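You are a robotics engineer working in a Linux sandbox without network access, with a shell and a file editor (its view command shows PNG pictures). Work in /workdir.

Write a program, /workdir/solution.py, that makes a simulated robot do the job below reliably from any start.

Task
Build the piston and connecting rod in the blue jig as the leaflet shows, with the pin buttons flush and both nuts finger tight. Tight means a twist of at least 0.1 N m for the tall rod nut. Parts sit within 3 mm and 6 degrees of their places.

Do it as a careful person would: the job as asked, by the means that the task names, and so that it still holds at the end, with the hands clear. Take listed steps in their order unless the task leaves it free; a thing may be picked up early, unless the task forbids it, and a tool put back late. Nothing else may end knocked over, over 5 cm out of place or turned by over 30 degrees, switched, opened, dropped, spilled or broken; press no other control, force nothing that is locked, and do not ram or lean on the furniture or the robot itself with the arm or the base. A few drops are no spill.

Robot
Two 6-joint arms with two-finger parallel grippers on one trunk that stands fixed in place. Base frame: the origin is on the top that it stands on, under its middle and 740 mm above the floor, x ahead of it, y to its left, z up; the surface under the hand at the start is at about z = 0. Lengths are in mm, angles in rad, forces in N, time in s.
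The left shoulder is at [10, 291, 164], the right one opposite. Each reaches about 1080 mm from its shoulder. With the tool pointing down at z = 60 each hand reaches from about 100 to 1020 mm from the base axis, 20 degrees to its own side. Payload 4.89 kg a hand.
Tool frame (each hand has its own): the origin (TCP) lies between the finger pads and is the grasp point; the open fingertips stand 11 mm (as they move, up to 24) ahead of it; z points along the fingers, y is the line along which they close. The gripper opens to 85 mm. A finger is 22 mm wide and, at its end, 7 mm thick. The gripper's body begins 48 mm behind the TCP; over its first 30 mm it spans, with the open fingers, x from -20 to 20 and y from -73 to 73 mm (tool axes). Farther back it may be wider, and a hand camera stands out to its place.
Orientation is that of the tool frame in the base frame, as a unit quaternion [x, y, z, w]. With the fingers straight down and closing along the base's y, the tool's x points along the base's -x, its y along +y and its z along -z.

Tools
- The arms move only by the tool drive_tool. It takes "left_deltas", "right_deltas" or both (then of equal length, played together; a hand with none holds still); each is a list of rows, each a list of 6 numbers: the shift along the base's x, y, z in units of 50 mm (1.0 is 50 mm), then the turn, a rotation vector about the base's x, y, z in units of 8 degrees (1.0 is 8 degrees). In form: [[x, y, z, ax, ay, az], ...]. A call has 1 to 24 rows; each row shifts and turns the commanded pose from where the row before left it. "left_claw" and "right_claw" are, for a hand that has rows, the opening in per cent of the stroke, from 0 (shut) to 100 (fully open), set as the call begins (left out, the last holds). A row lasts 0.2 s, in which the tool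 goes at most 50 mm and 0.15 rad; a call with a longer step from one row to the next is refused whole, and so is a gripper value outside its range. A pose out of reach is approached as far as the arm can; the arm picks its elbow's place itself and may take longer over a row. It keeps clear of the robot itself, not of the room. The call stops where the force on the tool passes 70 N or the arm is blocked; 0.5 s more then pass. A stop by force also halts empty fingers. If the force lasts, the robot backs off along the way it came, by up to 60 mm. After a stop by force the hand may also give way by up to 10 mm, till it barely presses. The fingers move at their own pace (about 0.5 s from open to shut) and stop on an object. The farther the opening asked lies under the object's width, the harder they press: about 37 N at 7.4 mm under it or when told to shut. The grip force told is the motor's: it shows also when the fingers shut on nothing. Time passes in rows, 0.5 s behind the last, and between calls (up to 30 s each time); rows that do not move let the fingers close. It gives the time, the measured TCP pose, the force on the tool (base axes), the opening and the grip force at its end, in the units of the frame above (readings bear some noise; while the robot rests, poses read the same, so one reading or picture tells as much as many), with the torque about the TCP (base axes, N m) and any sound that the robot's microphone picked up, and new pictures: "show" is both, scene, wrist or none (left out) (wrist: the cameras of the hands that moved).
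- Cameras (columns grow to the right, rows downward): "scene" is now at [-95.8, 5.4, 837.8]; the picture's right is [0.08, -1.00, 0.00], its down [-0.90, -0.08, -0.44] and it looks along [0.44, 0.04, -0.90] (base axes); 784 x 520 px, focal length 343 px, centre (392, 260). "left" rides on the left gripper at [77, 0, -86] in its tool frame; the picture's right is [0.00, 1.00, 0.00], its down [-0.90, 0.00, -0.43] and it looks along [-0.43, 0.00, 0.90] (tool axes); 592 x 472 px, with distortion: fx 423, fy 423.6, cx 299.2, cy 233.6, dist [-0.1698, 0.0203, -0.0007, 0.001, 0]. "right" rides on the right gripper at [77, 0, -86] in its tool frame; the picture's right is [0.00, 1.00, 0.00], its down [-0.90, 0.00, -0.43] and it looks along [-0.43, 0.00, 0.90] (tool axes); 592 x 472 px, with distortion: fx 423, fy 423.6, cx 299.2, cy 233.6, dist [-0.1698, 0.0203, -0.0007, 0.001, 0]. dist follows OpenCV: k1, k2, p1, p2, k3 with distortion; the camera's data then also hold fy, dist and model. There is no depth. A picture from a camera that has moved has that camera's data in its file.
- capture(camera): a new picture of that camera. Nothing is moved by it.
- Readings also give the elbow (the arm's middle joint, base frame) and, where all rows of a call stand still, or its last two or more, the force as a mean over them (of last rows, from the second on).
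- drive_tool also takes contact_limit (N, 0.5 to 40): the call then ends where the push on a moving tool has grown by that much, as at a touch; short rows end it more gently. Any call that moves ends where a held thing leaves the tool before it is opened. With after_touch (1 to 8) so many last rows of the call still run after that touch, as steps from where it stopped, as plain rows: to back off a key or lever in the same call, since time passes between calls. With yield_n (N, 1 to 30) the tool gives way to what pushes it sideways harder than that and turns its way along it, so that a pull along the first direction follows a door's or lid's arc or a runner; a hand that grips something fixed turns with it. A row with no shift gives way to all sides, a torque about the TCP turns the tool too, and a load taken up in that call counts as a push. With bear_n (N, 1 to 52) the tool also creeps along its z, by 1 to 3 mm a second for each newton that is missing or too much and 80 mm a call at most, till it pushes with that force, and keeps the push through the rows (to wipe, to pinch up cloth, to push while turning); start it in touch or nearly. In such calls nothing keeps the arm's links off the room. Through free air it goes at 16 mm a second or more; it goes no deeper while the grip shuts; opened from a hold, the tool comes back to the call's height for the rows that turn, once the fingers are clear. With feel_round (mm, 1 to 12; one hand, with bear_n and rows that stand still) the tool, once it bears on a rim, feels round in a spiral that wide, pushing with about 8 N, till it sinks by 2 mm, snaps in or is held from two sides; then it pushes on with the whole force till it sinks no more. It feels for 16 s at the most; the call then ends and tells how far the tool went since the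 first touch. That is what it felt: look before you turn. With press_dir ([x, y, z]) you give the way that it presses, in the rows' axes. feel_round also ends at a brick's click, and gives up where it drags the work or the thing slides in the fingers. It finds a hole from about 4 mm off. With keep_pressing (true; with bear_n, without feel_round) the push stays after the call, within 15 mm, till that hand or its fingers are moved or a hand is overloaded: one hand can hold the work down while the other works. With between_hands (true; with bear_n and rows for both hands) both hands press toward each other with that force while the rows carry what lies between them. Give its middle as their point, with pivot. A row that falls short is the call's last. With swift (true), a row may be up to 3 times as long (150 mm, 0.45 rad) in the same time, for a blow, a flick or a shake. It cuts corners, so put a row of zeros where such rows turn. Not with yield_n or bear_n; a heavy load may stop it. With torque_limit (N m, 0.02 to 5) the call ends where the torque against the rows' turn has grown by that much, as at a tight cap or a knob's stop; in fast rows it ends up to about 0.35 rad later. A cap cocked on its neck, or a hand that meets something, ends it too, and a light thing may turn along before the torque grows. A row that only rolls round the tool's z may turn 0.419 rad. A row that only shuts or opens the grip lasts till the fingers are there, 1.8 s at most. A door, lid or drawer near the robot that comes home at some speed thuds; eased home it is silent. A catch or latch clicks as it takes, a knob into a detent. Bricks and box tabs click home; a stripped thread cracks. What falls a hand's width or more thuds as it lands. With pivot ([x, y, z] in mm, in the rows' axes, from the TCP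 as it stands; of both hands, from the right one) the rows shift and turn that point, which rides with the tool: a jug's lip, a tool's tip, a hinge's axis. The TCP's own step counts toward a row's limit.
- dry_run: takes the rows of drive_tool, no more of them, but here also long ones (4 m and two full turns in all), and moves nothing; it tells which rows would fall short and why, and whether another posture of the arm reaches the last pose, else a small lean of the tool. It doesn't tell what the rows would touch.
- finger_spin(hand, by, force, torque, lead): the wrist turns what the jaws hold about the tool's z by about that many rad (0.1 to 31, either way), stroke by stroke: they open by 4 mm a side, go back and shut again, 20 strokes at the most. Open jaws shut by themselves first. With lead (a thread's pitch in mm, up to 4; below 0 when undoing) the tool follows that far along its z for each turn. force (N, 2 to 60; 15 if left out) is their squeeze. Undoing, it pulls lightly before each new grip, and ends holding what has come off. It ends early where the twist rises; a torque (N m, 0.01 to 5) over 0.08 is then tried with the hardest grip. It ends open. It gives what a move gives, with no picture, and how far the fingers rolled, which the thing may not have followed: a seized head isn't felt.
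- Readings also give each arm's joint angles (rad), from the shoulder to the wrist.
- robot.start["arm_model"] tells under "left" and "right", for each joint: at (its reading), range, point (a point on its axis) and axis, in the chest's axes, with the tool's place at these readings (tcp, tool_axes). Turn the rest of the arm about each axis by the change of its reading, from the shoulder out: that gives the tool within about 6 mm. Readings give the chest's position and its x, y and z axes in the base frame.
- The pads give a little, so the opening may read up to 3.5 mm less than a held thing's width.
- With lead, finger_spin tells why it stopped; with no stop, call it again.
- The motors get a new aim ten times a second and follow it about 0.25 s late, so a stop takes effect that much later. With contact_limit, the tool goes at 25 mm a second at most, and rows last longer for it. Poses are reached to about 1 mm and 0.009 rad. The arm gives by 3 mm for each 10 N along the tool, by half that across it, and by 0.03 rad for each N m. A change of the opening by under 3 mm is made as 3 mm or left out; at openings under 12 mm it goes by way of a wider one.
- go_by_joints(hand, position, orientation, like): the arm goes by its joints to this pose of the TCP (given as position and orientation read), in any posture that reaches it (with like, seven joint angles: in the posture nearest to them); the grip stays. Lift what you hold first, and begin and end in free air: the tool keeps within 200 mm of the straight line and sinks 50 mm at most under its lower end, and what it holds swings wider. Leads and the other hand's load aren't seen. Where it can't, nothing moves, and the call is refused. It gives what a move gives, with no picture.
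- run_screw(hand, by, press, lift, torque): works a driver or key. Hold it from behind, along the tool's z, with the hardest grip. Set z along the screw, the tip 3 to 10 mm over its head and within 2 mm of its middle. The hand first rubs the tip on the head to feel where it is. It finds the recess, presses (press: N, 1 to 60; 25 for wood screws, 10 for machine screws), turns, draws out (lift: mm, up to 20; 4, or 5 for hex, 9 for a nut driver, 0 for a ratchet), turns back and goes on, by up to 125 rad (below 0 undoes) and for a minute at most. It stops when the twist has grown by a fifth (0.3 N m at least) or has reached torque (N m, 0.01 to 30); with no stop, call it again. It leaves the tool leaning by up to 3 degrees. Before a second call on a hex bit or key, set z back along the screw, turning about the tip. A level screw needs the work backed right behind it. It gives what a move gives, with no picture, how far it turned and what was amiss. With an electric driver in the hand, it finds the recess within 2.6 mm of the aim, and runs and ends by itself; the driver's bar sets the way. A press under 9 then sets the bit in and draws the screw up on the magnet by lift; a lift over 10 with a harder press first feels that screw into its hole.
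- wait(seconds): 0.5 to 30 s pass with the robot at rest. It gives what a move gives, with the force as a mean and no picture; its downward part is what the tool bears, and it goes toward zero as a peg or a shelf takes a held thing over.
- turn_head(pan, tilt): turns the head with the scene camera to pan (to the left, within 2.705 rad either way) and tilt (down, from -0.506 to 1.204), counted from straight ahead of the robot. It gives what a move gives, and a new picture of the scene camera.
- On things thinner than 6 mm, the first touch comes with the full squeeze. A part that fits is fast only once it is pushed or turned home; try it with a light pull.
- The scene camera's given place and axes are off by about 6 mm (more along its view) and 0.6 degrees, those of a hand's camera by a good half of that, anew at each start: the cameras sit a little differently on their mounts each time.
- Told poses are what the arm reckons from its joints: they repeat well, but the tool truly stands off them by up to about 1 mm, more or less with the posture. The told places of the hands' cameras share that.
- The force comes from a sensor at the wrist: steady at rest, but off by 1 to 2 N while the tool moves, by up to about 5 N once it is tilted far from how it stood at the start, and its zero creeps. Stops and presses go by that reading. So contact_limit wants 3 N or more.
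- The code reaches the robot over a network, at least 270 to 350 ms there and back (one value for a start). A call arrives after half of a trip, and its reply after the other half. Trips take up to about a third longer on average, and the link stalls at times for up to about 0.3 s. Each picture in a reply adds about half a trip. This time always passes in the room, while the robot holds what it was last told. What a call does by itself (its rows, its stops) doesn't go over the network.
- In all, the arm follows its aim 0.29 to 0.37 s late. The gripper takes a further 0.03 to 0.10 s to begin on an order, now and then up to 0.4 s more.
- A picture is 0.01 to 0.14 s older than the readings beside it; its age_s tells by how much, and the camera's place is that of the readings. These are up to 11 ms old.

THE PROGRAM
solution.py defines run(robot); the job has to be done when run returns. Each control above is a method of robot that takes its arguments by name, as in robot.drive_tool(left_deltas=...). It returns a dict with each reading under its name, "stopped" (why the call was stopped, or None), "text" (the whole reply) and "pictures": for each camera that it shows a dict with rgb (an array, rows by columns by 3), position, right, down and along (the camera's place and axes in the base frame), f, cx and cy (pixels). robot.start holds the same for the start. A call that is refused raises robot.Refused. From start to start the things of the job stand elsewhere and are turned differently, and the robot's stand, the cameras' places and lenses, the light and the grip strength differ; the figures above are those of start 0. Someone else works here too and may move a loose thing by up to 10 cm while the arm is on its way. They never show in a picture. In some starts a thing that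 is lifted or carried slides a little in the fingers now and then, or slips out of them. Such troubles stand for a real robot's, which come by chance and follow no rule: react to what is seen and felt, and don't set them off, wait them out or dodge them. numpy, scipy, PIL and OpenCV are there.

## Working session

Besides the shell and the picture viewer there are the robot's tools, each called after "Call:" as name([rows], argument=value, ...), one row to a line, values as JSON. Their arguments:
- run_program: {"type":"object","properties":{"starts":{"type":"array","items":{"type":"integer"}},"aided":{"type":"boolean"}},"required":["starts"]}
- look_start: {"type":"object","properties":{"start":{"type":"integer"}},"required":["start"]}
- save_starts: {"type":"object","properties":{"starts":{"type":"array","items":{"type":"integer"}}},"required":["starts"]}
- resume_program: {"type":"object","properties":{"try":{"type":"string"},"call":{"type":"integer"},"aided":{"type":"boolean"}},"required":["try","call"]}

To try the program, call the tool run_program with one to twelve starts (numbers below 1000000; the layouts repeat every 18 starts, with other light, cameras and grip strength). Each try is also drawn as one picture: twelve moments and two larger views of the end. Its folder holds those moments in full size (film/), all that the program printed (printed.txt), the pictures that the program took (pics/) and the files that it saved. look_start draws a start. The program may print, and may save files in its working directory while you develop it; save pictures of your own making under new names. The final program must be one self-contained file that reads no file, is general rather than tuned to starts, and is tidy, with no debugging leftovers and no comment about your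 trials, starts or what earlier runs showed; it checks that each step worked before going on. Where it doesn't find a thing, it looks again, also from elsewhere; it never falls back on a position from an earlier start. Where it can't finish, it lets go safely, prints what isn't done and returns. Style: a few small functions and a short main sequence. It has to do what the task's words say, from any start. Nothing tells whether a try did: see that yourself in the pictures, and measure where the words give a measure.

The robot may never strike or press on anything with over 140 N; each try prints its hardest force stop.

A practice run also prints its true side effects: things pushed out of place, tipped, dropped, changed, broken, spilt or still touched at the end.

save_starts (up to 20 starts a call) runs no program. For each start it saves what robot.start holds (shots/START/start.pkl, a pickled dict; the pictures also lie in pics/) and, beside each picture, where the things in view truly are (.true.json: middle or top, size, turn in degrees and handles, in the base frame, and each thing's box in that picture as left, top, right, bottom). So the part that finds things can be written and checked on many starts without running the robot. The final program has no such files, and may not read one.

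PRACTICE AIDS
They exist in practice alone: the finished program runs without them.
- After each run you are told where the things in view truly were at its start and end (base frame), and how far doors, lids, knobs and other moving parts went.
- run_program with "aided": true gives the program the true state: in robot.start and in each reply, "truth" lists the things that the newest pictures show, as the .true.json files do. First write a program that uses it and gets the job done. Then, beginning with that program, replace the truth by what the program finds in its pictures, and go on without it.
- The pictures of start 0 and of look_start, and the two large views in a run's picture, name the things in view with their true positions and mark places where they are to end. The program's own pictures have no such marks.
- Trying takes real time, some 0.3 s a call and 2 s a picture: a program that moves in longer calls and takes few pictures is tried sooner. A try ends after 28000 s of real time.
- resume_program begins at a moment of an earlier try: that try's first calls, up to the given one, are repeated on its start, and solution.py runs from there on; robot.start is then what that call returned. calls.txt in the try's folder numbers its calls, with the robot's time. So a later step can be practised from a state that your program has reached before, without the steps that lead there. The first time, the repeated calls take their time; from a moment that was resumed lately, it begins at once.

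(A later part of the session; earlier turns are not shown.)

Call:
run_program(starts=[199,200,202,204,205,208,209,210,211,212,214,216], aided=false)

```text
start 199: the program ran to its end; ended at 2669 s after 1030 calls; force stops 0; side effects: none; picture: runs/036_start199/film.png
truly, at the start (base frame, mm): new piston middle [286.0, -147.0, 24.0], turned 133.0 degrees; connecting rod middle [21.0, -158.0, 80.0], turned 87.0 degrees; gudgeon pin middle [205.0, -339.0, 38.0], turned 75.0 degrees; bearing shell middle [197.0, 229.0, 32.0], turned 61.0 degrees; crankpin gauge middle [168.0, 176.0, 44.0], turned 61.0 degrees; bearing shell middle [223.0, 277.0, 24.0], turned 61.0 degrees; rod cap middle [312.0, 190.0, 30.0], turned 161.0 degrees; tall rod nut middle [300.0, 3.0, 8.0], turned -30.0 degrees
truly, at the end (base frame, mm): new piston middle [178.0, -31.0, 60.0], turned 90.0 degrees; connecting rod middle [178.0, -30.0, 117.0], turned 90.0 degrees; pin button middle [178.0, -11.0, 63.0], turned 1.0 degrees; bearing shell middle [176.0, -30.0, 162.0], turned 91.0 degrees; rod cap middle [178.0, -30.0, 169.0], turned 91.0 degrees; tall rod nut middle [95.0, -11.0, 7.0], turned 85.0 degrees; tall rod nut middle [206.0, -30.0, 178.0], turned -87.0 degrees
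Stopped, as the fingers missed the second nut. Not done: second nut, centring the gauge, pressing the buttons flush.

start 200: the program ran to its end; ended at 1242 s after 534 calls; force stops 0; side effects: none; picture: runs/036_start200/film.png
truly, at the start (base frame, mm): new piston middle [304.0, -27.0, 24.0], turned -26.0 degrees; connecting rod middle [163.0, -109.0, 80.0], turned 79.0 degrees; gudgeon pin middle [290.0, -243.0, 38.0], turned 95.0 degrees; crankpin gauge middle [194.0, 266.0, 44.0], turned 77.0 degrees; rod cap middle [180.0, 187.0, 18.0], turned 173.0 degrees; tall rod nut middle [46.0, 80.0, 8.0], turned 29.0 degrees; tall rod nut middle [260.0, 265.0, 20.0], turned 40.0 degrees
truly, at the end (base frame, mm): new piston middle [178.0, 70.0, 60.0], turned -89.0 degrees; connecting rod middle [178.0, 70.0, 117.0], turned 90.0 degrees; pin button middle [177.0, 89.0, 63.0], turned -179.0 degrees; bearing shell middle [178.0, 70.0, 162.0], turned 90.0 degrees; rod cap middle [177.0, 70.0, 169.0], turned 90.0 degrees; tall rod nut middle [206.0, 70.0, 178.0], turned -11.0 degrees; tall rod nut middle [149.0, 70.0, 178.0], turned 106.0 degrees

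start 202: the program ran to its end; ended at 1571 s after 741 calls; force stops 0; side effects: none; picture: runs/036_start202/film.png
truly, at the start (base frame, mm): new piston middle [383.0, -116.0, 24.0], turned -15.0 degrees; connecting rod middle [321.0, 81.0, 80.0], turned -118.0 degrees; gudgeon pin middle [253.0, 270.0, 38.0], turned -82.0 degrees; bearing shell middle [386.0, -299.0, 32.0], turned -77.0 degrees; crankpin gauge middle [372.0, -240.0, 44.0], turned -77.0 degrees; bearing shell middle [399.0, -352.0, 24.0], turned -77.0 degrees; rod cap middle [225.0, -123.0, 28.0], turned -124.0 degrees; tall rod nut middle [200.0, -199.0, 8.0], turned -103.0 degrees; tall rod nut middle [302.0, -123.0, 18.0], turned 97.0 degrees; leaflet middle [564.0, 27.0, 133.0], turned -90.0 degrees; bearing board middle [341.0, -304.0, 24.0], turned -77.0 degrees; rod rack middle [321.0, 81.0, 51.0], turned -118.0 degrees
truly, at the end (base frame, mm): new piston middle [272.0, -70.0, 60.0], turned -90.0 degrees; connecting rod middle [272.0, -70.0, 117.0], turned -90.0 degrees; pin button middle [272.0, -51.0, 63.0], turned 180.0 degrees; bearing shell middle [272.0, -70.0, 162.0], turned -90.0 degrees; rod cap middle [272.0, -70.0, 169.0], turned -90.0 degrees; tall rod nut middle [244.0, -70.0, 178.0], turned -132.0 degrees; tall rod nut middle [301.0, -70.0, 178.0], turned 167.0 degrees

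start 204: the program ran to its end; ended at 1334 s after 584 calls; force stops 0; side effects: none; picture: runs/036_start204/film.png
truly, at the start (base frame, mm): new piston middle [153.0, -171.0, 24.0], turned -35.0 degrees; connecting rod middle [225.0, 116.0, 80.0], turned -68.0 degrees; gudgeon pin middle [149.0, 248.0, 38.0], turned -63.0 degrees; bearing shell middle [357.0, -289.0, 32.0], turned -88.0 degrees; crankpin gauge middle [355.0, -229.0, 44.0], turned -88.0 degrees; bearing shell middle [359.0, -344.0, 24.0], turned -88.0 degrees; rod cap middle [194.0, -267.0, 18.0], turned 43.0 degrees; tall rod nut middle [428.0, -286.0, 8.0], turned 157.0 degrees; tall rod nut middle [408.0, -87.0, 8.0], turned 41.0 degrees; leaflet middle [574.0, 52.0, 133.0], turned -99.0 degrees; rod rack middle [225.0, 116.0, 51.0], turned -68.0 degrees
truly, at the end (base frame, mm): new piston middle [272.0, -20.0, 60.0], turned -90.0 degrees; connecting rod middle [272.0, -20.0, 117.0], turned -90.0 degrees; pin button middle [272.0, -2.0, 63.0], turned 0.0 degrees; bearing shell middle [273.0, -20.0, 162.0], turned -90.0 degrees; rod cap middle [272.0, -20.0, 169.0], turned 89.0 degrees; tall rod nut middle [300.0, -20.0, 178.0], turned 168.0 degrees; tall rod nut middle [243.0, -20.0, 178.0], turned 21.0 degrees

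start 205: the program ran to its end; ended at 1390 s after 632 calls; force stops 0; side effects: none; picture: runs/036_start205/film.png
truly, at the start (base frame, mm): new piston middle [406.0, -26.0, 24.0], turned -57.0 degrees; connecting rod middle [360.0, 136.0, 80.0], turned -69.0 degrees; gudgeon pin middle [197.0, 313.0, 38.0], turned -64.0 degrees; bearing shell middle [416.0, -270.0, 32.0], turned -93.0 degrees; crankpin gauge middle [420.0, -210.0, 44.0], turned -93.0 degrees; bearing shell middle [413.0, -324.0, 24.0], turned -93.0 degrees; rod cap middle [334.0, -132.0, 24.0], turned -153.0 degrees; tall rod nut middle [165.0, -33.0, 8.0], turned -109.0 degrees; leaflet middle [623.0, 23.0, 133.0], turned -97.0 degrees; rod rack middle [360.0, 136.0, 51.0], turned -69.0 degrees
truly, at the end (base frame, mm): new piston middle [272.0, -20.0, 60.0], turned -89.0 degrees; connecting rod middle [272.0, -20.0, 117.0], turned -91.0 degrees; pin button middle [272.0, -1.0, 63.0], turned -180.0 degrees; bearing shell middle [273.0, -20.0, 162.0], turned -90.0 degrees; rod cap middle [272.0, -20.0, 169.0], turned -91.0 degrees; tall rod nut middle [300.0, -20.0, 178.0], turned -2.0 degrees; tall rod nut middle [243.0, -20.0, 178.0], turned -133.0 degrees

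start 208: the program ran to its end; ended at 1112 s after 523 calls; force stops 0; side effects: none; picture: runs/036_start208/film.png
truly, at the start (base frame, mm): new piston middle [127.0, 129.0, 24.0], turned 13.0 degrees; connecting rod middle [305.0, 127.0, 80.0], turned -106.0 degrees; gudgeon pin middle [206.0, 251.0, 38.0], turned -93.0 degrees; bearing shell middle [373.0, -257.0, 32.0], turned -91.0 degrees; crankpin gauge middle [374.0, -197.0, 44.0], turned -91.0 degrees; bearing shell middle [372.0, -312.0, 24.0], turned -91.0 degrees; rod cap middle [289.0, -111.0, 18.0], turned 58.0 degrees; tall rod nut middle [198.0, -208.0, 8.0], turned -109.0 degrees; tall rod nut middle [281.0, -393.0, 8.0], turned -171.0 degrees; leaflet middle [575.0, 97.0, 133.0], turned -103.0 degrees; rod rack middle [305.0, 127.0, 51.0], turned -106.0 degrees
truly, at the end (base frame, mm): new piston middle [272.0, -20.0, 60.0], turned 90.0 degrees; connecting rod middle [272.0, -20.0, 117.0], turned -90.0 degrees; pin button middle [272.0, -1.0, 63.0], turned 180.0 degrees; bearing shell middle [271.0, -20.0, 162.0], turned -90.0 degrees; rod cap middle [272.0, -19.0, 169.0], turned 90.0 degrees; tall rod nut middle [243.0, -20.0, 178.0], turned -76.0 degrees; tall rod nut middle [300.0, -20.0, 178.0], turned 160.0 degrees

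start 209: the program ran to its end; ended at 1527 s after 723 calls; force stops 0; side effects: none; picture: runs/036_start209/film.png
truly, at the start (base frame, mm): new piston middle [81.0, -158.0, 24.0], turned 172.0 degrees; connecting rod middle [388.0, 71.0, 80.0], turned -99.0 degrees; gudgeon pin middle [171.0, 258.0, 38.0], turned -83.0 degrees; bearing shell middle [417.0, -295.0, 32.0], turned -85.0 degrees; crankpin gauge middle [412.0, -235.0, 44.0], turned -85.0 degrees; bearing shell middle [422.0, -349.0, 24.0], turned -85.0 degrees; rod cap middle [321.0, -46.0, 23.0], turned -50.0 degrees; tall rod nut middle [183.0, -126.0, 18.0], turned -142.0 degrees; tall rod nut middle [230.0, -141.0, 8.0], turned 8.0 degrees; leaflet middle [605.0, -89.0, 133.0], turned -92.0 degrees; rod rack middle [388.0, 71.0, 51.0], turned -99.0 degrees; bearing board middle [372.0, -294.0, 24.0], turned -85.0 degrees
truly, at the end (base frame, mm): new piston middle [222.0, -70.0, 60.0], turned 91.0 degrees; connecting rod middle [222.0, -70.0, 117.0], turned -90.0 degrees; pin button middle [222.0, -51.0, 63.0], turned -179.0 degrees; bearing shell middle [224.0, -70.0, 162.0], turned 90.0 degrees; rod cap middle [223.0, -69.0, 169.0], turned -90.0 degrees; tall rod nut middle [251.0, -70.0, 178.0], turned -133.0 degrees; tall rod nut middle [194.0, -70.0, 178.0], turned -86.0 degrees

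start 210: the program ran to its end; ended at 1572 s after 683 calls; force stops 0; side effects: none; picture: runs/036_start210/film.png
truly, at the start (base frame, mm): new piston middle [458.0, 214.0, 24.0], turned 92.0 degrees; connecting rod middle [294.0, 87.0, 80.0], turned -101.0 degrees; gudgeon pin middle [184.0, 248.0, 38.0], turned -90.0 degrees; bearing shell middle [286.0, -311.0, 32.0], turned -91.0 degrees; crankpin gauge middle [287.0, -251.0, 44.0], turned -91.0 degrees; bearing shell middle [285.0, -366.0, 24.0], turned -91.0 degrees; rod cap middle [312.0, -456.0, 18.0], turned -32.0 degrees; tall rod nut middle [139.0, -64.0, 7.0], turned 92.0 degrees; tall rod nut middle [327.0, -46.0, 8.0], turned -134.0 degrees; leaflet middle [550.0, -61.0, 133.0], turned -94.0 degrees; rod rack middle [294.0, 87.0, 51.0], turned -101.0 degrees
truly, at the end (base frame, mm): new piston middle [222.0, -70.0, 60.0], turned 90.0 degrees; connecting rod middle [222.0, -70.0, 117.0], turned -90.0 degrees; pin button middle [222.0, -51.0, 63.0], turned -180.0 degrees; bearing shell middle [224.0, -70.0, 162.0], turned -90.0 degrees; rod cap middle [222.0, -70.0, 169.0], turned -90.0 degrees; tall rod nut middle [251.0, -70.0, 178.0], turned -15.0 degrees; tall rod nut middle [194.0, -70.0, 178.0], turned -75.0 degrees

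start 211: the program ran to its end; ended at 1298 s after 636 calls; force stops 0; side effects: none; picture: runs/036_start211/film.png
truly, at the start (base frame, mm): new piston middle [408.0, 177.0, 24.0], turned 22.0 degrees; connecting rod middle [256.0, 237.0, 80.0], turned -96.0 degrees; gudgeon pin middle [276.0, 383.0, 38.0], turned -85.0 degrees; bearing shell middle [316.0, -160.0, 32.0], turned -93.0 degrees; crankpin gauge middle [320.0, -100.0, 44.0], turned -93.0 degrees; bearing shell middle [313.0, -214.0, 24.0], turned -93.0 degrees; rod cap middle [257.0, -287.0, 18.0], turned 82.0 degrees; tall rod nut middle [183.0, 154.0, 8.0], turned 3.0 degrees; tall rod nut middle [297.0, 153.0, 8.0], turned 95.0 degrees; leaflet middle [607.0, 33.0, 133.0], turned -77.0 degrees; bearing board middle [272.0, -152.0, 24.0], turned -93.0 degrees; pin board middle [304.0, 385.0, 24.0], turned -85.0 degrees
truly, at the end (base frame, mm): new piston middle [272.0, 80.0, 60.0], turned 90.0 degrees; connecting rod middle [272.0, 80.0, 117.0], turned -90.0 degrees; pin button middle [272.0, 98.0, 63.0], turned -180.0 degrees; bearing shell middle [274.0, 80.0, 162.0], turned -90.0 degrees; rod cap middle [273.0, 80.0, 169.0], turned 90.0 degrees; tall rod nut middle [301.0, 80.0, 178.0], turned -15.0 degrees; tall rod nut middle [244.0, 80.0, 178.0], turned 167.0 degrees

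start 212: the program ran to its end; ended at 1421 s after 658 calls; force stops 0; side effects: none; picture: runs/036_start212/film.png
truly, at the start (base frame, mm): new piston middle [435.0, -42.0, 24.0], turned 61.0 degrees; connecting rod middle [450.0, 190.0, 80.0], turned -83.0 degrees; gudgeon pin middle [208.0, 202.0, 38.0], turned -88.0 degrees; bearing shell middle [285.0, -212.0, 32.0], turned -67.0 degrees; crankpin gauge middle [262.0, -156.0, 44.0], turned -67.0 degrees; bearing shell middle [306.0, -262.0, 24.0], turned -67.0 degrees; rod cap middle [273.0, -357.0, 10.0], turned -46.0 degrees; tall rod nut middle [192.0, -278.0, 20.0], turned 19.0 degrees; tall rod nut middle [417.0, -192.0, 8.0], turned -168.0 degrees; leaflet middle [629.0, 39.0, 133.0], turned -87.0 degrees; rod rack middle [450.0, 190.0, 51.0], turned -83.0 degrees
truly, at the end (base frame, mm): new piston middle [272.0, 30.0, 60.0], turned 90.0 degrees; connecting rod middle [272.0, 30.0, 117.0], turned -91.0 degrees; pin button middle [272.0, 49.0, 63.0], turned 180.0 degrees; bearing shell middle [273.0, 30.0, 162.0], turned -91.0 degrees; rod cap middle [273.0, 30.0, 169.0], turned 89.0 degrees; tall rod nut middle [244.0, 30.0, 178.0], turned 47.0 degrees; tall rod nut middle [301.0, 30.0, 178.0], turned 153.0 degrees

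start 214: the program ran to its end; ended at 1325 s after 587 calls; force stops 0; side effects: none; picture: runs/036_start214/film.png
truly, at the start (base frame, mm): new piston middle [476.0, -17.0, 24.0], turned -153.0 degrees; connecting rod middle [335.0, 154.0, 80.0], turned -118.0 degrees; gudgeon pin middle [259.0, 323.0, 38.0], turned -80.0 degrees; bearing shell middle [382.0, -218.0, 32.0], turned -82.0 degrees; crankpin gauge middle [374.0, -159.0, 44.0], turned -82.0 degrees; bearing shell middle [390.0, -273.0, 24.0], turned -82.0 degrees; tall rod nut middle [317.0, -363.0, 8.0], turned -91.0 degrees; tall rod nut middle [210.0, -52.0, 18.0], turned 83.0 degrees; leaflet middle [653.0, -38.0, 133.0], turned -91.0 degrees; rod rack middle [335.0, 154.0, 51.0], turned -118.0 degrees; bearing board middle [337.0, -219.0, 24.0], turned -82.0 degrees
truly, at the end (base frame, mm): new piston middle [272.0, -20.0, 60.0], turned -90.0 degrees; connecting rod middle [272.0, -20.0, 117.0], turned -90.0 degrees; pin button middle [272.0, -2.0, 63.0], turned 0.0 degrees; bearing shell middle [271.0, -20.0, 162.0], turned -90.0 degrees; rod cap middle [272.0, -20.0, 169.0], turned 89.0 degrees; tall rod nut middle [301.0, -20.0, 178.0], turned -131.0 degrees; tall rod nut middle [244.0, -20.0, 178.0], turned 45.0 degrees

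start 216: the program ran to its end; ended at 1431 s after 661 calls; force stops 0; side effects: none; picture: runs/036_start216/film.png
truly, at the start (base frame, mm): new piston middle [457.0, 56.0, 24.0], turned 179.0 degrees; connecting rod middle [302.0, 165.0, 80.0], turned -77.0 degrees; gudgeon pin middle [264.0, 305.0, 38.0], turned -56.0 degrees; bearing shell middle [368.0, -220.0, 32.0], turned -90.0 degrees; crankpin gauge middle [367.0, -160.0, 44.0], turned -90.0 degrees; bearing shell middle [368.0, -275.0, 24.0], turned -90.0 degrees; rod cap middle [179.0, -273.0, 18.0], turned -70.0 degrees; tall rod nut middle [254.0, -370.0, 8.0], turned 149.0 degrees; tall rod nut middle [442.0, -282.0, 8.0], turned 23.0 degrees; leaflet middle [642.0, 20.0, 133.0], turned -90.0 degrees; rod rack middle [302.0, 165.0, 51.0], turned -77.0 degrees; pin board middle [287.0, 321.0, 24.0], turned -56.0 degrees
truly, at the end (base frame, mm): new piston middle [272.0, -21.0, 60.0], turned 89.0 degrees; connecting rod middle [272.0, -20.0, 117.0], turned -90.0 degrees; pin button middle [272.0, -1.0, 63.0], turned 179.0 degrees; bearing shell middle [271.0, -20.0, 162.0], turned -91.0 degrees; rod cap middle [272.0, -20.0, 169.0], turned 89.0 degrees; tall rod nut middle [300.0, -20.0, 178.0], turned 108.0 degrees; tall rod nut middle [243.0, -20.0, 178.0], turned -28.0 degrees
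```

```bash
cd /workdir; for s in 200 202 204 205 208 209 210 211 212 214 216; do echo "$s: $(grep -E 'SETBACK|slid too|does not go|LOST|unload' runs/036_start$s/log.txt | cut -c1-60 | sed 's/SETBACK //; s/the //; s/  */ /g; s/could not be brought.*/nb/' | tr '\n' ';')"; grep -A6 twists runs/036_start$s/log.txt | grep -B6 -E "nut height" | grep -E "twists.* 0\.(1[1-9]|[2-9])|=====" | cut -c1-130;  grep -B4 -E "===== (second nut|centring)" runs/036_start$s/log.txt | grep "nut height" | cut -c1-80; done; grep -v " pic \|sighted\|stroke\|press\|brass\|centred" runs/036_start199/log.txt | awk '/===== second nut/{p=1} p' | cut -c1-150 | head -120
```

```text
200:  369.6 unload 5.70 -0.00 BORE ; 399.4 unload 6.50 -0.20 BORE ;
 890.0 twists (0.00 0.11 0.13 0.15) 13.20 36.90
1161.7 twists (0.08 0.07 0.12 0.14 0.18) 13.20 36.50
 894.8 nut height [-0.0 -0.2 -0.1 | 0.0 -0.0 19.2] 0.81
1165.9 nut height [0.0 0.2 0.8 | -0.0 0.0 16.7] 0.76
202:  304.0 does not go in; 406.7 does not go in; 427.9 rod is not where it was; 526.9 unload 6.50 0.20 BORE ; 641.9 unload 3.50 0.40 BORE ;
1143.7 twists (-0.07 0.12 0.14 0.15) 13.20 33.80
1492.6 twists (-0.14 0.14 0.16) 12.80 33.80
1147.9 nut height [0.0 -0.2 0.6 | 0.0 0.0 18.0] 0.76
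1496.7 nut height [0.1 -0.2 -0.1 | 0.0 0.0 16.3] 0.82
204:  287.8 unload 2.10 1.50 BORE ; 374.2 first button nb; 458.3 unload 4.70 0.20 BORE ;
 980.3 twists (0.05 0.27) 14.40 31.60
1240.1 twists (-0.01 0.04 0.08 0.11 0.13 0.17) 13.30 32.10
 985.1 nut height [-0.1 -0.1 1.2 | 0.0 -0.0 48.6] 0.65
1244.8 nut height [-0.1 0.0 -0.1 | -0.0 -0.0 19.9] 0.47
205:  252.0 unload 2.30 0.50 BORE ; 343.6 first button nb;1025.5 second nut nb;
 940.4 twists (-0.12 0.11 0.18) 12.80 35.40
1305.0 twists (0.12 0.20) 13.20 34.70
 944.8 nut height [-0.1 0.1 0.5 | 0.0 -0.0 17.4] 0.82
1309.6 nut height [-0.1 -0.1 0.6 | -0.0 -0.0 29.4] 0.69
208:  333.9 unload 3.60 -0.10 BORE ; 360.8 unload 3.80 -0.20 BORE ;
 789.1 twists (-0.06 0.11 0.14 0.19) 13.10 26.40
1037.4 twists (0.07 0.21) 14.10 27.10
 793.1 nut height [0.2 0.1 1.2 | -0.0 0.1 14.2] 0.73
1041.6 nut height [-0.1 -0.2 0.6 | 0.1 0.0 11.2] 0.76
209:  266.0 unload 2.30 2.30 BORE ; 399.5 unload 5.90 -0.60 BORE ; 561.8 right arm did not get there (stopped in r; 636.5 upper shell nb; 698.6 upper shell nb;
1198.3 twists (-0.25 0.08 0.03 -0.01 -0.06 -0.11 0.01 0.34) 13.20 41.90
1451.8 twists (-0.07 0.09 0.13 0.16) 12.90 41.30
1202.1 nut height [0.3 -0.0 0.5 | 0.0 0.1 3.7] 0.81
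1455.6 nut height [0.2 0.2 -0.2 | -0.0 0.1 18.0] 0.82
210:  397.0 second button nb; 459.0 unload 5.40 0.20 BORE ;1030.5 fingers missed the second nut;1110.7 second nut nb;1191.7 second nut nb;
 975.8 twists (-0.06 0.11 0.11 0.13 0.21) 12.70 39.70
1487.9 twists (0.07 0.12 0.14 0.09 0.20) 13.20 39.20
 980.0 nut height [-0.3 0.1 -0.5 | -0.0 -0.0 16.6] 0.73
1493.1 nut height [-0.1 -0.1 0.8 | 0.0 -0.1 16.4] 0.81
211:  349.5 unload 6.70 1.00 BORE ; 376.3 unload 2.80 -0.20 BORE ; 939.2 second nut is not where it was;
 922.8 twists (-0.08 0.13 0.13 0.21) 12.90 37.50
1231.5 twists (0.07 0.10 0.11 0.14 0.18) 13.20 38.10
 926.8 nut height [-0.1 0.3 0.3 | -0.0 -0.0 16.5] 0.81
1235.9 nut height [0.1 0.2 0.0 | -0.0 0.0 15.6] 0.82
212:  137.8 piston lies too tightly for this grasp; 303.3 unload 2.40 0.40 BORE ; 389.8 unload 5.40 -0.20 BORE ; 633.2 cap nb; 695.0 cap nb; 797.3 first nut is not where it was;
1076.3 twists (-0.15 0.19) 12.70 39.70
1345.0 twists (0.06 0.28) 14.40 39.70
1080.2 nut height [0.0 0.1 0.6 | 0.0 0.0 16.6] 0.80
1349.5 nut height [0.0 -0.2 0.2 | 0.1 -0.0 2.4] 0.75
214:  361.2 unload 6.30 -0.70 BORE ; 394.5 unload 2.10 0.10 BORE ;
 950.3 twists (-0.08 0.18) 13.20 19.90
1233.7 twists (0.06 0.10 0.14 0.15) 13.20 19.70
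 954.5 nut height [0.2 0.1 0.9 | 0.0 0.1 14.8] 0.73
1238.0 nut height [-0.1 -0.3 0.6 | 0.0 -0.0 20.5] 0.77
216:  429.0 unload 6.10 -0.50 BORE ; 459.4 unload 6.30 0.50 BORE ; 606.2 upper shell is not where it was; 697.4 right arm did not get there (stopped in r; 763.5 cap nb;
1073.5 twists (0.08 0.32) 14.00 37.20
1344.3 twists (0.07 0.10 0.13 0.16) 12.90 37.60
1077.8 nut height [-0.2 0.0 -0.6 | -0.0 -0.0 2.4] 0.74
1349.2 nut height [-0.2 0.0 0.2 | -0.0 -0.0 19.6] 0.67
1154.0 ===== second nut cpu 260.45 MB 119 821 09:05
1154.0 SETBACK the second nut cannot be taken
1204.6 locate second nut [150.2 -27.9 178.3 | -0.0 -0.0 -150.0] 0.49
1215.2 closely second nut [151.7 -30.7 178.1 | 0.0 -0.0 21.1] 0.44
1215.2 tumbled [141.7 -26.1 181.6 | 74.4 56.3 84.8] 0.56
1215.2 evidence 0.43 True
1266.4 nut height [-0.1 -0.0 3.0 | -0.0 -0.0 20.8] 0.30
1266.4 SETBACK the second nut is not on its stud
1273.6 locate second nut [151.5 -28.8 178.3 | 0.0 -0.0 120.5] 0.51
1290.4 closely second nut [150.0 -28.8 178.2 | 0.0 -0.0 116.0] 0.36
1290.4 tumbled [142.0 -28.4 179.5 | -55.1 69.5 -60.6] 0.54
1290.4 evidence 0.27 True
1290.4 locate second nut [86.8 -10.8 8.4 | 72.7 72.8 68.2] 0.46
1311.4 closely second nut [103.7 -10.9 8.9 | 74.9 -76.8 -65.2] 0.55
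1311.4 evidence 0.64 True
1366.8 take second nut right [-8.2 22.6 6.6 | 45.5 64.9 -59.2] 20 200.00 (20.9 20.8)
1366.8 confirm second nut [0.3 0.0 0.2 | 0.0 0.2 -0.0] 0.57
1379.7 SETBACK the fingers missed the second nut
1389.0 locate second nut [149.5 -27.6 178.4 | -2.8 1.0 -153.9] 0.51
1405.7 closely second nut [147.9 -28.2 178.4 | 0.0 -0.0 32.6] 0.37
1405.7 tumbled [146.6 -28.9 176.3 | 7.3 3.4 -1.0] 0.47
1405.7 evidence 0.32 True
1422.9 take second nut right [-3.5 6.1 32.0 | 90.0 155.9 -0.0] 27 17.50 (0.00 0.00)
1422.9 confirm second nut [-0.4 2.6 -0.0 | 0.0 -0.0 -1.3] 0.44
1433.7 SETBACK the fingers missed the second nut
1441.5 locate second nut [122.0 25.4 11.0 | 0.0 -0.0 22.8] 0.39
1455.1 closely second nut [121.5 20.2 10.6 | -0.0 0.0 10.4] 0.27
1455.1 tumbled [129.7 24.5 21.4 | 76.5 -61.0 -80.0] 0.37
1455.1 evidence 0.07 True
1455.1 locate second nut [86.1 -9.9 8.4 | 73.2 70.7 62.7] 0.48
1476.7 closely second nut [103.5 -10.3 8.6 | 74.8 -75.6 -65.7] 0.56
1476.7 evidence 0.65 True
1476.7 SETBACK the second nut cannot be taken
1524.4 locate second nut [150.2 -30.0 178.1 | -3.9 -2.3 -59.5] 0.55
1537.6 closely second nut [150.0 -27.1 178.2 | 0.0 -0.0 30.5] 0.42
1537.6 tumbled [142.0 -27.2 178.8 | -52.4 70.5 -58.9] 0.59
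1537.6 evidence 0.46 True
1552.9 take second nut right [-4.6 -17.2 28.3 | -93.9 122.4 25.2] 28.40 96 (53.0 30.0)
1552.9 confirm second nut [0.7 0.3 4.4 | 0.4 1.5 -0.2] 0.41
1552.9 SETBACK the second nut lies too tightly for this grasp
1593.9 take second nut right [-5.6 -20.8 23.1 | -115.4 -88.5 -47.8] 28.40 96 (38.0 24.3)
1593.9 confirm second nut [-0.3 0.9 5.7 | -0.2 -0.8 0.1] 0.32
1593.9 SETBACK the second nut is not where it was
1602.0 locate second nut [145.0 -26.5 179.1 | -54.2 73.2 -60.0] 0.56
1619.8 closely second nut [146.2 -27.4 177.2 | -54.3 69.0 -59.4] 0.48
1619.8 tumbled [147.6 -29.2 171.7 | -58.7 59.7 -75.1] 0.60
1619.8 evidence 0.44 True
1656.0 take second nut right [-5.6 -20.8 23.1 | -85.4 111.3 35.4] 28.40 96 (37.8 24.3)
1656.0 confirm second nut [-0.5 0.2 0.3 | 0.4 1.5 -0.2] 0.47
1665.6 SETBACK the fingers missed the second nut
1673.5 locate second nut [143.3 -26.9 178.0 | -56.5 74.2 -62.4] 0.58
1685.7 closely second nut [142.1 -29.2 177.4 | -54.3 69.0 -59.4] 0.41
1685.7 tumbled [142.5 -29.3 174.2 | 60.8 66.8 70.2] 0.55
1685.7 evidence 0.47 True
1722.7 take second nut right [0.0 23.6 16.3 | 80.2 -80.2 61.5] 29 180 (9.1 53.0)
1722.7 confirm second nut [-0.1 -0.4 3.5 | 0.0 -0.6 -0.1] 0.42
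1735.7 SETBACK the fingers missed the second nut
1744.0 locate second nut [147.7 -26.3 174.2 | 63.0 63.6 66.4] 0.60
1762.0 closely second nut [158.7 -29.6 171.3 | 69.8 -59.4 -80.6] 0.53
1762.0 tumbled [140.1 -27.8 169.2 | 77.7 58.0 76.3] 0.59
1762.0 evidence 0.52 True
1797.4 take second nut right [-8.2 22.6 19.4 | 96.5 -67.6 74.0] 27 190.00 (12.4 54.5)
1797.4 confirm second nut [3.1 0.8 -2.2 | 0.1 -0.5 -0.1] 0.41
1806.1 SETBACK the fingers missed the second nut
1814.5 locate second nut [162.3 -35.2 171.0 | 71.4 -59.3 -83.2] 0.56
1825.3 closely second nut [160.8 -31.1 171.5 | 68.6 -61.8 -83.1] 0.56
1825.3 evidence 0.52 True
1906.8 take second nut right [0.0 21.8 23.1 | 80.2 -80.2 61.5] 29 187 (11.9 53.0)
1906.8 confirm second nut [1.9 1.0 -4.6 | -0.3 1.6 0.2] 0.32
1906.8 SETBACK the second nut is not where it was
1914.0 locate second nut [144.9 -32.1 171.6 | 57.7 66.3 63.9] 0.50
1924.4 closely second nut [160.8 -30.2 171.7 | 69.8 -59.6 -80.8] 0.55
1924.4 evidence 0.54 True
2002.9 take second nut right [-5.4 20.2 24.3 | 92.5 -71.0 71.0] 28.40 96 (8.9 53.9)
2002.9 confirm second nut [2.3 0.3 1.0 | 0.1 -0.5 -0.1] 0.43
2013.4 SETBACK the fingers missed the second nut
2021.4 locate second nut [144.8 -33.8 171.8 | 56.7 67.6 65.5] 0.55
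2032.4 closely second nut [160.7 -30.1 172.0 | 71.1 -56.7 -77.8] 0.52
2032.4 tumbled [162.5 -30.5 175.2 | -64.6 -86.1 51.9] 0.62
2032.4 evidence 0.49 True
2111.1 take second nut right [-8.2 22.6 19.4 | 96.5 -67.6 74.0] 27 190.00 (12.4 54.5)
2111.1 confirm second nut [0.4 0.1 0.1 | -0.2 1.0 0.1] 0.41
2120.5 SETBACK the fingers missed the second nut
2128.7 locate second nut [158.8 -25.7 172.0 | 73.8 -50.6 -71.4] 0.46
2140.3 closely second nut [160.4 -30.1 171.8 | 70.0 -59.1 -80.4] 0.53
2140.3 tumbled [140.0 -28.9 170.1 | 78.9 62.4 75.7] 0.68
2140.3 evidence 0.45 True
2140.3 SETBACK the second nut cannot be taken
2220.4 locate second nut [139.8 -29.9 170.1 | 77.8 64.0 75.5] 0.46
2233.4 closely second nut [150.1 -21.4 167.4 | 87.0 -9.8 7.0] 0.49
2233.4 tumbled [149.9 -28.6 157.6 | -2.6 -5.8 179.2] 0.61
2233.4 evidence 0.57 True
2325.0 take second nut right [0.0 0.0 37.9 | 9.4 -179.8 0.0] 27 190.00 (4.1 0.00)
2325.0 confirm second nut [1.5 -0.4 0.0 | -0.0 -0.1 1.2] 0.48
2338.3 SETBACK the fingers missed the second nut
2346.0 locate second nut [148.3 -26.6 178.0 | -1.7 1.6 20.8] 0.47
2363.1 closely second nut [148.1 -28.8 178.1 | -0.0 -0.0 -147.1] 0.48
2363.1 tumbled [142.2 -28.0 177.1 | -53.7 69.2 -59.3] 0.65
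2363.1 evidence 0.54 True
2400.4 take second nut right [-5.6 -20.8 23.1 | -115.4 -88.5 -47.8] 28.40 96 (37.7 24.3)
2400.4 confirm second nut [-0.4 0.7 4.2 | -0.3 -1.2 0.2] 0.33
2400.4 SETBACK the second nut is not where it was
2408.3 locate second nut [144.3 -26.1 177.0 | -49.0 74.2 -66.2] 0.52
2425.7 closely second nut [140.0 -28.2 176.9 | -54.0 68.9 -59.0] 0.49
2425.7 tumbled [139.4 -29.4 176.1 | 60.9 75.5 58.5] 0.59
2425.7 evidence 0.46 True
2462.9 take second nut right [-5.6 -20.8 23.1 | -115.4 -88.5 -47.8] 28.40 96 (37.7 24.3)
2462.9 confirm second nut [-0.3 0.1 0.3 | 0.3 1.2 -0.2] 0.21
2462.9 SETBACK the second nut is not where it was
2471.0 locate second nut [149.3 -27.2 178.5 | 3.8 5.4 32.4] 0.55
2488.8 closely second nut [140.1 -28.4 176.6 | -53.9 69.0 -59.0] 0.53
2488.8 tumbled [142.4 -29.6 175.7 | 53.5 69.1 63.4] 0.61
2488.8 evidence 0.58 True
2524.8 take second nut right [-5.6 -20.8 23.1 | -85.4 111.3 35.4] 28.40 96 (37.7 24.3)
2524.8 confirm second nut [-0.4 0.1 0.0 | -0.1 -0.3 0.0] 0.29
2524.8 SETBACK the second nut is not where it was
2531.8 locate second nut [143.0 -27.1 177.3 | -55.1 73.1 -59.5] 0.50
2544.2 closely second nut [140.0 -28.4 175.4 | -55.1 69.7 -60.4] 0.51
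2544.2 tumbled [139.6 -29.2 175.7 | -78.6 64.4 -78.2] 0.61
2544.2 evidence 0.46 True
```

```bash
cd /workdir; grep -h inspect runs/036_*/log.txt | awk '{n=$3; if ($4 !~ /^\[/) n=$3"_"$4; q[n]=q[n]" "$NF} END{for(k in q) print k, q[k]}'; grep "second nut" runs/036_start199/log.txt | head -3; awk '$1>1366 && $1<1382' runs/036_start199/moves.txt | cut -c1-220;  echo; grep -v " pic \|sighted\|stroke\|press\|brass\|centred" runs/035_start127/log.txt | awk '/===== second nut/{p=1} p' | cut -c1-150 | head -24;  awk '$1>1730 && $1<1750' runs/035_start127/moves.txt | cut -c1-220; grep -n "pic" runs/036_start199/log.txt | awk '$2>1300 && $2<1392'
```

```text
gauge  0.54 0.71 0.35 0.39 0.71 0.45 0.47 0.32 0.34 0.51 0.40 0.27
rod  0.72 0.74 0.36 0.68 0.66 0.69 0.75 0.78 0.74 0.76 0.74 0.72 0.69
first_nut  0.84 0.78 0.77 0.78 0.76 0.84 0.80 0.82 0.82 0.82 0.78 0.85
cap  0.54 0.56 0.74 0.46 0.56 0.47 0.54 0.49 0.44 0.57 0.75 0.47
piston  0.87 0.90 0.84 0.83 0.87 0.75 0.86 0.73 0.82 0.87 0.82 0.73
upper_shell  0.34 0.64 0.67 0.65 0.83 0.60 0.53 0.84 0.78 0.87 0.69 0.76
lower_shell  0.60 0.50 0.35 0.42 0.53 0.41 0.46 0.51 0.54 0.48 0.61 0.51
second_nut  0.83 0.78 0.71 0.60 0.85 0.79 0.79 0.88 0.82 0.87 0.82
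 116.6 locate second nut [85.7 -10.2 8.6 | 76.7 72.6 63.1] 0.49
 156.8 closely second nut [103.7 -11.0 8.6 | 74.4 -76.3 -66.3] 0.46
1154.0 ===== second nut cpu 260.45 MB 119 821 09:05
1366.8 right n19 [99.0 10.5 67.3 | 159.2 -7.3 -9.1] miss (0.23 -0.60 -0.24 -0.45 0.28 0.04) F (0.30 -0.90 0.70) w 20.5   BORE 
1368.7 right n1 [97.7 10.8 67.9 | 159.9 -7.3 -8.9] miss (-0.76 0.01 0.34 0.24 0.13 -0.21) F (0.10 -0.80 0.70) w 20.5   BORE 
1369.8 right n1 [99.0 11.4 67.6 | 159.9 -6.8 -8.8] miss (0.54 0.61 0.04 0.25 0.08 0.15) F (-0.10 -0.60 1.0) w 20.5   BORE 
1371.0 right n1 [98.4 10.3 67.5 | 159.5 -6.8 -8.1] miss (-0.06 -0.49 -0.06 -0.24 -0.34 0.24) F (-0.10 -0.60 0.90) w 20.5   BORE 
1373.6 right n8 [93.5 -2.3 29.5 | 159.8 -7.3 -8.9] miss (-0.16 0.33 -0.68 0.11 0.14 -0.21) F (-0.10 -0.60 1.0) w 20.5 {'contact_limit': 9}  BORE 
1374.7 right n1 [93.4 -2.3 29.5 | 159.8 -7.3 -8.9] miss (-0.26 0.33 -0.68 0.11 0.14 -0.21) F (0.00 -0.80 0.30) w 20.5   BORE 
1375.9 right n1 [93.4 -2.3 29.5 | 159.8 -7.3 -8.9] miss (-0.26 0.33 -0.68 0.11 0.14 -0.21) F (0.00 -0.70 0.40) w 20.5   BORE 
1377.0 right n1 [93.6 -2.1 30.3 | 159.8 -7.3 -8.9] miss (-0.06 0.53 0.12 0.11 0.14 -0.21) F (0.50 -0.70 0.90) w 20.5   BORE 
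1378.4 right n1 [93.5 -2.1 30.3 | 159.7 -6.7 -8.8] miss (-0.13 0.26 0.06 -0.02 0.04 0.38) F (0.60 -0.70 0.80) w 16.4   BORE 
1379.7 right n1 [93.5 -2.1 30.3 | 159.7 -6.7 -8.8] miss (-0.06 0.13 0.03 -0.01 0.02 0.19) F (0.30 -0.50 0.90) w 20.5   BORE 

1687.8 ===== second nut cpu 367.71 MB 120 834 07:52
1741.6 take second nut right [14.8 14.8 -1.3 | 85.4 35.4 -111.3] 21.40 106 (13.9 20.4)
1741.6 confirm second nut [0.2 0.0 0.6 | 2.3 1.4 -0.8] 0.49
1757.8 in hand second nut (0.02 -0.01 0.05 0.48 0.82 -0.16) -> (-0.00 0.03 0.20) 0.55
1768.8 SETBACK the second nut could not be brought to its seat
1775.2 locate second nut [339.4 -34.5 13.4 | 6.1 -123.1 -33.7] 0.54
1790.8 closely second nut [338.6 -35.7 11.1 | -2.8 -113.1 -41.1] 0.65
1790.8 evidence 0.65 True
1828.5 take second nut right [18.0 10.4 4.4 | 19.6 -73.2 25.6] 29 50 (4.3 7.0)
1828.5 confirm second nut [0.3 -0.3 0.4 | -0.6 -0.4 0.3] 0.45
1843.5 in hand second nut (0.29 -0.12 0.13 0.36 0.60 -0.04) -> (0.03 0.03 0.61) 0.40
1852.1 SETBACK the second nut could not be brought to its seat
1859.0 locate second nut [412.0 27.7 8.6 | -1.0 -101.7 -44.9] 0.61
1869.2 closely second nut [413.0 27.4 9.6 | -0.4 -101.6 -44.5] 0.67
1869.2 evidence 0.66 True
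1905.8 take second nut right [18.0 10.4 15.6 | 27.4 -102.3 21.0] 29 50 (23.0 53.0)
1905.8 confirm second nut [0.1 -0.3 -0.5 | -0.7 -0.4 0.1] 0.73
1919.8 in hand second nut (0.10 0.11 -0.11 0.40 0.80 -0.06) -> (0.07 0.12 0.01) 0.70
1928.6 SETBACK the second nut could not be brought to its seat
1935.5 locate second nut [352.7 -72.3 0.0 | 0.0 -0.0 16.4] 0.65
1946.3 closely second nut [353.2 -72.1 0.9 | 0.2 -0.1 124.8] 0.88
1946.3 evidence 0.86 True
1959.9 take second nut right [7.0 -0.0 28.5 | -0.0 -180.0 -0.0] 27 7.00 (0.22 0.00)
1959.9 confirm second nut [0.1 0.3 0.0 | 0.0 0.0 0.3] 0.86
1733.3 left n19 [509.5 441.6 522.3 | 31.5 -177.1 0.2] miss (-0.40 0.45 0.33 -0.13 0.09 0.15) F (-0.20 0.80 0.80) w 39.9   BORE pis -1.2 pin -0.2 but -19.2 but 17.8
1735.6 right n5 [184.9 -110.2 259.2 | 115.3 -125.9 -49.8] miss (-0.39 -1.0 -0.82 -0.14 -0.13 -0.12) F (-0.70 -1.6 0.10) w 40.3   BORE pis -1.2 pin -0.2 but -19.2 but 17.8
1737.0 right n1 [185.0 -110.1 259.3 | 115.1 -125.8 -49.9] miss (-0.10 -0.42 -0.31 -0.06 0.09 -0.03) F (-0.20 -1.2 0.10) w 21.3   BORE pis -1.2 pin -0.2 but -19.2 but 17.8
1741.6 right n18 [100.0 4.3 69.3 | 165.5 -12.5 0.8] miss (0.22 0.34 0.25 -0.15 -0.15 0.09) F (0.30 0.00 -0.20) w 21.3   BORE pis -1.2 pin -0.2 but -19.2 but 17.8
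1743.5 right n1 [99.0 3.1 69.2 | 165.9 -8.9 1.3] miss (0.57 -0.66 0.14 -0.05 -0.20 -0.15) F (-0.40 0.20 -0.40) w 21.3   BORE pis -1.2 pin -0.2 but 17.8
1744.7 right n1 [98.2 4.0 69.2 | 165.9 -8.9 1.3] miss (-0.23 0.24 0.14 -0.05 -0.20 -0.15) F (0.00 -0.60 -0.30) w 21.3   BORE pis -1.2 pin -0.2 but 17.8
1747.5 right n9 [98.8 -5.8 30.6 | 165.9 -8.9 1.3] miss (0.36 0.03 0.37 -0.05 -0.20 -0.15) F (-0.40 0.00 -0.70) w 21.3 {'contact_limit': 9}  BORE pis -1.2 pin -0.2 but 17.8
1748.9 right n1 [98.9 -5.8 30.6 | 165.9 -8.7 0.5] miss (0.46 0.03 0.37 -0.02 0.38 -0.10) F (-0.10 -0.10 -0.70) w 16.3   BORE pis -1.2 pin -0.2 but 17.8
```

```bash
cd /workdir; grep -v " pic \|sighted\|stroke\|press\|brass\|centred" runs/036_start210/log.txt | awk '/===== second nut/{p=1} p' | cut -c1-150 | head -18;  awk '$1>1018 && $1<1031' runs/036_start210/moves.txt | cut -c1-150; echo; for s in 202; do awk '$1>255 && $1<480' runs/036_start$s/log.txt | grep -v " pic \|sighted" | cut -c1-130; done; for s in 209 216; do grep -B4 -A3 "did not get there" runs/036_start$s/log.txt | cut -c1-220; done
```

```text
 980.0 ===== second nut cpu 149.07 MB 118 805 08:59
1016.1 take second nut right [0.0 23.6 16.3 | 80.2 -80.2 61.5] 29 180 (23.0 53.0)
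1016.1 confirm second nut [-0.5 -0.2 -1.3 | -0.0 0.5 -0.1] 0.75
1030.5 SETBACK the fingers missed the second nut
1039.9 locate second nut [147.3 -58.5 7.8 | 72.5 -70.6 -65.4] 0.54
1050.9 closely second nut [148.9 -60.9 9.1 | 69.0 -83.2 -63.3] 0.64
1050.9 evidence 0.66 True
1087.1 take second nut right [6.3 23.7 10.8 | 67.4 -87.9 51.7] 28.40 96 (26.6 14.6)
1087.1 confirm second nut [0.4 -0.2 -1.0 | -0.3 -2.9 0.5] 0.41
1101.9 in hand second nut (-0.16 0.21 -0.47 0.24 0.45 0.17) -> (0.02 0.19 -0.80) 0.33
1110.7 SETBACK the second nut could not be brought to its seat
1117.3 locate second nut [373.0 -27.9 8.6 | 56.0 -98.7 -85.8] 0.40
1127.7 closely second nut [372.3 -29.0 8.6 | 41.3 -95.1 -78.8] 0.69
1127.7 evidence 0.73 True
1164.9 take second nut right [5.4 20.2 24.3 | 67.4 -87.9 51.7] 28.40 96 (17.5 53.9)
1164.9 confirm second nut [0.3 -0.1 -0.9 | -0.0 -0.1 0.0] 0.59
1180.5 in hand second nut (0.01 0.24 -0.04 0.13 -0.05 0.00) -> (0.00 0.02 0.70) 0.54
1191.7 SETBACK the second nut could not be brought to its seat
1019.2 right n1 [112.7 -62.9 66.2 | 5.3 156.8 -0.8] miss (0.05 0.55 -0.35 0.19 -0.10 -0.12) F (-0.60 0.50 0.60) w 29.3   BORE 
1020.4 right n1 [112.5 -63.8 66.1 | 5.1 156.9 -1.6] miss (-0.15 -0.35 -0.45 -0.39 0.03 -0.13) F (-0.60 0.80 0.30) w 29.3   BORE 
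1023.0 right n8 [128.9 -64.0 30.3 | 5.1 157.1 -1.6] miss (0.65 0.46 0.57 -0.39 0.17 -0.12) F (-1.0 0.50 0.60) w 29.3 {'contact_limit': 9}  BORE 
1024.3 right n1 [128.9 -64.0 30.3 | 5.1 156.9 -1.6] miss (0.65 0.46 0.57 -0.39 0.03 -0.13) F (-0.90 0.60 0.60) w 29.3   BORE 
1025.5 right n1 [128.6 -65.0 29.6 | 5.3 156.8 -0.8] miss (0.35 -0.54 -0.13 0.19 -0.10 -0.12) F (-0.70 0.80 0.30) w 29.3   BORE 
1026.8 right n1 [127.9 -63.8 29.2 | 5.3 156.8 -1.0] miss (-0.35 0.66 -0.53 0.08 -0.09 -0.15) F (-0.80 0.70 0.40) w 29.3   BORE 
1028.2 right n1 [126.5 -63.3 36.4 | 4.6 156.7 -0.5] miss (-1.6 0.83 6.9 0.28 -0.17 0.45) F (-6.0 -1.6 20.5) w 0.0   BORE 
1030.5 right n1 [126.9 -63.3 36.9 | 4.6 156.6 -0.5] miss (0.40 0.00 0.50 -0.00 -0.11 0.00) F (-0.30 0.70 0.20) w 28.8   BORE 

 255.6 in hand rod (-0.01 -0.38 0.37 0.34 -0.10 -0.69) -> (0.05 -0.08 0.46) 0.50
 268.2 feed rod (0.00 0.00 0.00) 9.97 (0.00 -1.3 -2.0) 
 271.0 feed rod (0.67 1.3 -0.00) 10.47 (-0.50 -0.80 -3.3) 
 274.0 feed rod (1.5 0.09 -0.00) 10.07 (-0.20 -0.80 -1.7) 
 276.9 feed rod (0.83 -1.3 0.00) 10.37 (0.50 -0.70 -3.2) 
 280.0 feed rod (-0.67 -1.3 0.00) 8.27 (0.10 -0.50 -1.9) 
 282.8 feed rod (-1.5 -0.09 0.00) 9.77 (0.30 -1.5 -2.6) 
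 285.7 feed rod (-0.83 1.3 -0.00) 9.57 (-0.10 -1.5 -2.3) 
 288.6 feed rod (1.3 2.7 -0.00) 9.67 (0.10 -1.0 -2.5) 
 291.7 feed rod (2.7 -1.3 0.00) 9.87 (0.40 -0.30 -2.3) 
 295.1 feed rod (-1.3 -2.7 0.00) 8.07 (0.10 -0.10 -2.6) 
 297.9 feed rod (-2.7 1.3 -0.00) 9.47 (0.00 0.00 -2.0) 
 304.0 does not go in
 311.2 in hand rod (0.01 -0.03 1.0 -0.18 -0.07 -0.70) -> (0.07 -0.12 1.1) 0.52
 321.6 feed rod (0.00 0.00 0.00) 6.46 (0.00 -0.60 -2.7) 
 324.5 feed rod (0.67 1.3 0.00) 6.96 (-0.10 -0.20 -2.0) 
 327.3 feed rod (1.5 0.09 0.00) 6.96 (-0.40 -1.2 -2.1) 
 330.2 feed rod (0.83 -1.3 0.00) 7.26 (0.10 -0.20 -1.9) 
 333.2 feed rod (-0.67 -1.3 0.00) 6.06 (0.00 -0.30 -2.1) 
 336.0 feed rod (-1.5 -0.09 0.00) 6.66 (0.50 -0.70 -2.2) 
 338.9 feed rod (-0.83 1.3 0.00) 6.26 (-0.40 -1.3 -2.5) 
 341.7 feed rod (1.3 2.7 0.00) 6.96 (0.20 -0.90 -2.6) 
 344.9 feed rod (2.7 -1.3 0.00) 7.16 (0.60 -0.40 -2.4) 
 348.0 feed rod (-1.3 -2.7 0.00) 7.16 (0.10 0.00 -2.5) 
 351.2 feed rod (-2.7 1.3 0.00) 5.96 (0.10 -1.3 -1.5) 
 357.8 in hand rod (0.10 0.12 0.64 0.92 0.13 -0.48) -> (-0.11 0.50 0.14) 0.55
 370.7 feed rod (0.00 0.00 0.00) 6.41 (0.00 -0.50 -2.3) 
 373.5 feed rod (0.67 1.3 0.00) 6.61 (0.00 -1.2 -1.7) 
 376.5 feed rod (1.5 0.09 0.00) 6.81 (-0.40 -0.20 -2.3) 
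 379.5 feed rod (0.83 -1.3 0.00) 5.71 (-0.10 -1.2 -2.1) 
 382.4 feed rod (-0.67 -1.3 0.00) 5.81 (0.10 -0.30 -1.9) 
 385.3 feed rod (-1.5 -0.09 0.00) 5.91 (-0.50 -0.30 -2.6) 
 388.1 feed rod (-0.83 1.3 0.00) 6.31 (0.50 -0.30 -1.6) 
 391.0 feed rod (1.3 2.7 0.00) 6.21 (-0.40 -0.90 -2.4) 
 394.0 feed rod (2.7 -1.3 0.00) 6.91 (0.10 -0.10 -2.2) 
 397.2 feed rod (-1.3 -2.7 0.00) 5.21 (0.10 -0.40 -2.2) 
 400.1 feed rod (-2.7 1.3 0.00) 6.11 (-0.10 -0.80 -2.1) 
 406.7 does not go in
 406.7 in hand rod (0.16 0.51 -0.21 1.7 -0.83 -0.33) -> (0.39 0.97 -1.5) 0.51
 418.3 feed rod (0.00 0.00 0.00) 4.14 (0.30 -0.20 -2.4) 
 422.3 inspect rod [-0.3 1.3 0.2 | -0.2 -1.2 -0.1] 0.35 0.36
 427.9 take rod left [0.0 0.0 20.8 | 127.3 -127.3 0.0] 78.80 0 (1.2 0.00)
 427.9 confirm rod [0.1 0.2 0.1 | -0.0 0.0 -0.6] 0.32
 427.9 SETBACK the rod is not where it was
 434.6 locate rod [323.5 79.3 117.1 | 6.0 -5.9 149.1] 0.82
 446.8 closely rod [323.1 78.9 119.2 | 5.7 -7.7 149.2] 0.73
 446.8 evidence 0.70 True
 461.0 take rod left [0.0 0.0 20.8 | 127.3 -127.3 0.0] 78.80 0 (7.1 0.00)
 461.0 confirm rod [-0.3 -0.1 0.0 | 0.0 -0.0 0.1] 0.62
 475.4 in hand rod (-0.02 -1.6 -0.85 0.60 0.20 -0.19) -> (-0.13 -0.71 0.07) 0.61
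 537.2 confirm bearing board [-0.5 0.5 -0.1 | 0.0 -0.0 0.1] 0.80
 537.2 confirm upper shell [-0.0 -0.3 -0.0 | -0.0 -0.0 -0.0] 0.63
 561.8 STOP right [232.7 -76.3 260.1 | 178.6 -20.3 0.4] stopped in row 20 (right hand): the held thing left the tool; the commanded pose is now the measured one
 561.8 SOUND ['thud']
 561.8 SETBACK the right arm did not get there (stopped in row 20 (right hand): the held thing left the tool; the commanded pose is now the measured)
 567.8 pic 43 right
 567.8 locate upper shell [238.6 -199.3 1.5 | 153.2 -86.6 -0.7] 0.46
 579.3 pic 44 right
 680.7 pic 50 right
 680.7 confirm cap [-0.8 1.1 -0.0 | -0.0 -0.0 0.1] 0.55
 697.4 STOP right [209.9 -240.1 289.6 | -127.6 -116.4 19.5] stopped in row 9 (right hand): the held thing left the tool; the commanded pose is now the measured one
 697.4 SOUND ['thud']
 697.4 SETBACK the right arm did not get there (stopped in row 9 (right hand): the held thing left the tool; the commanded pose is now the measured )
 704.6 pic 51 right
 704.6 locate cap [146.8 -257.3 12.8 | 65.2 83.4 76.2] 0.60
 710.3 pic 52 right
```

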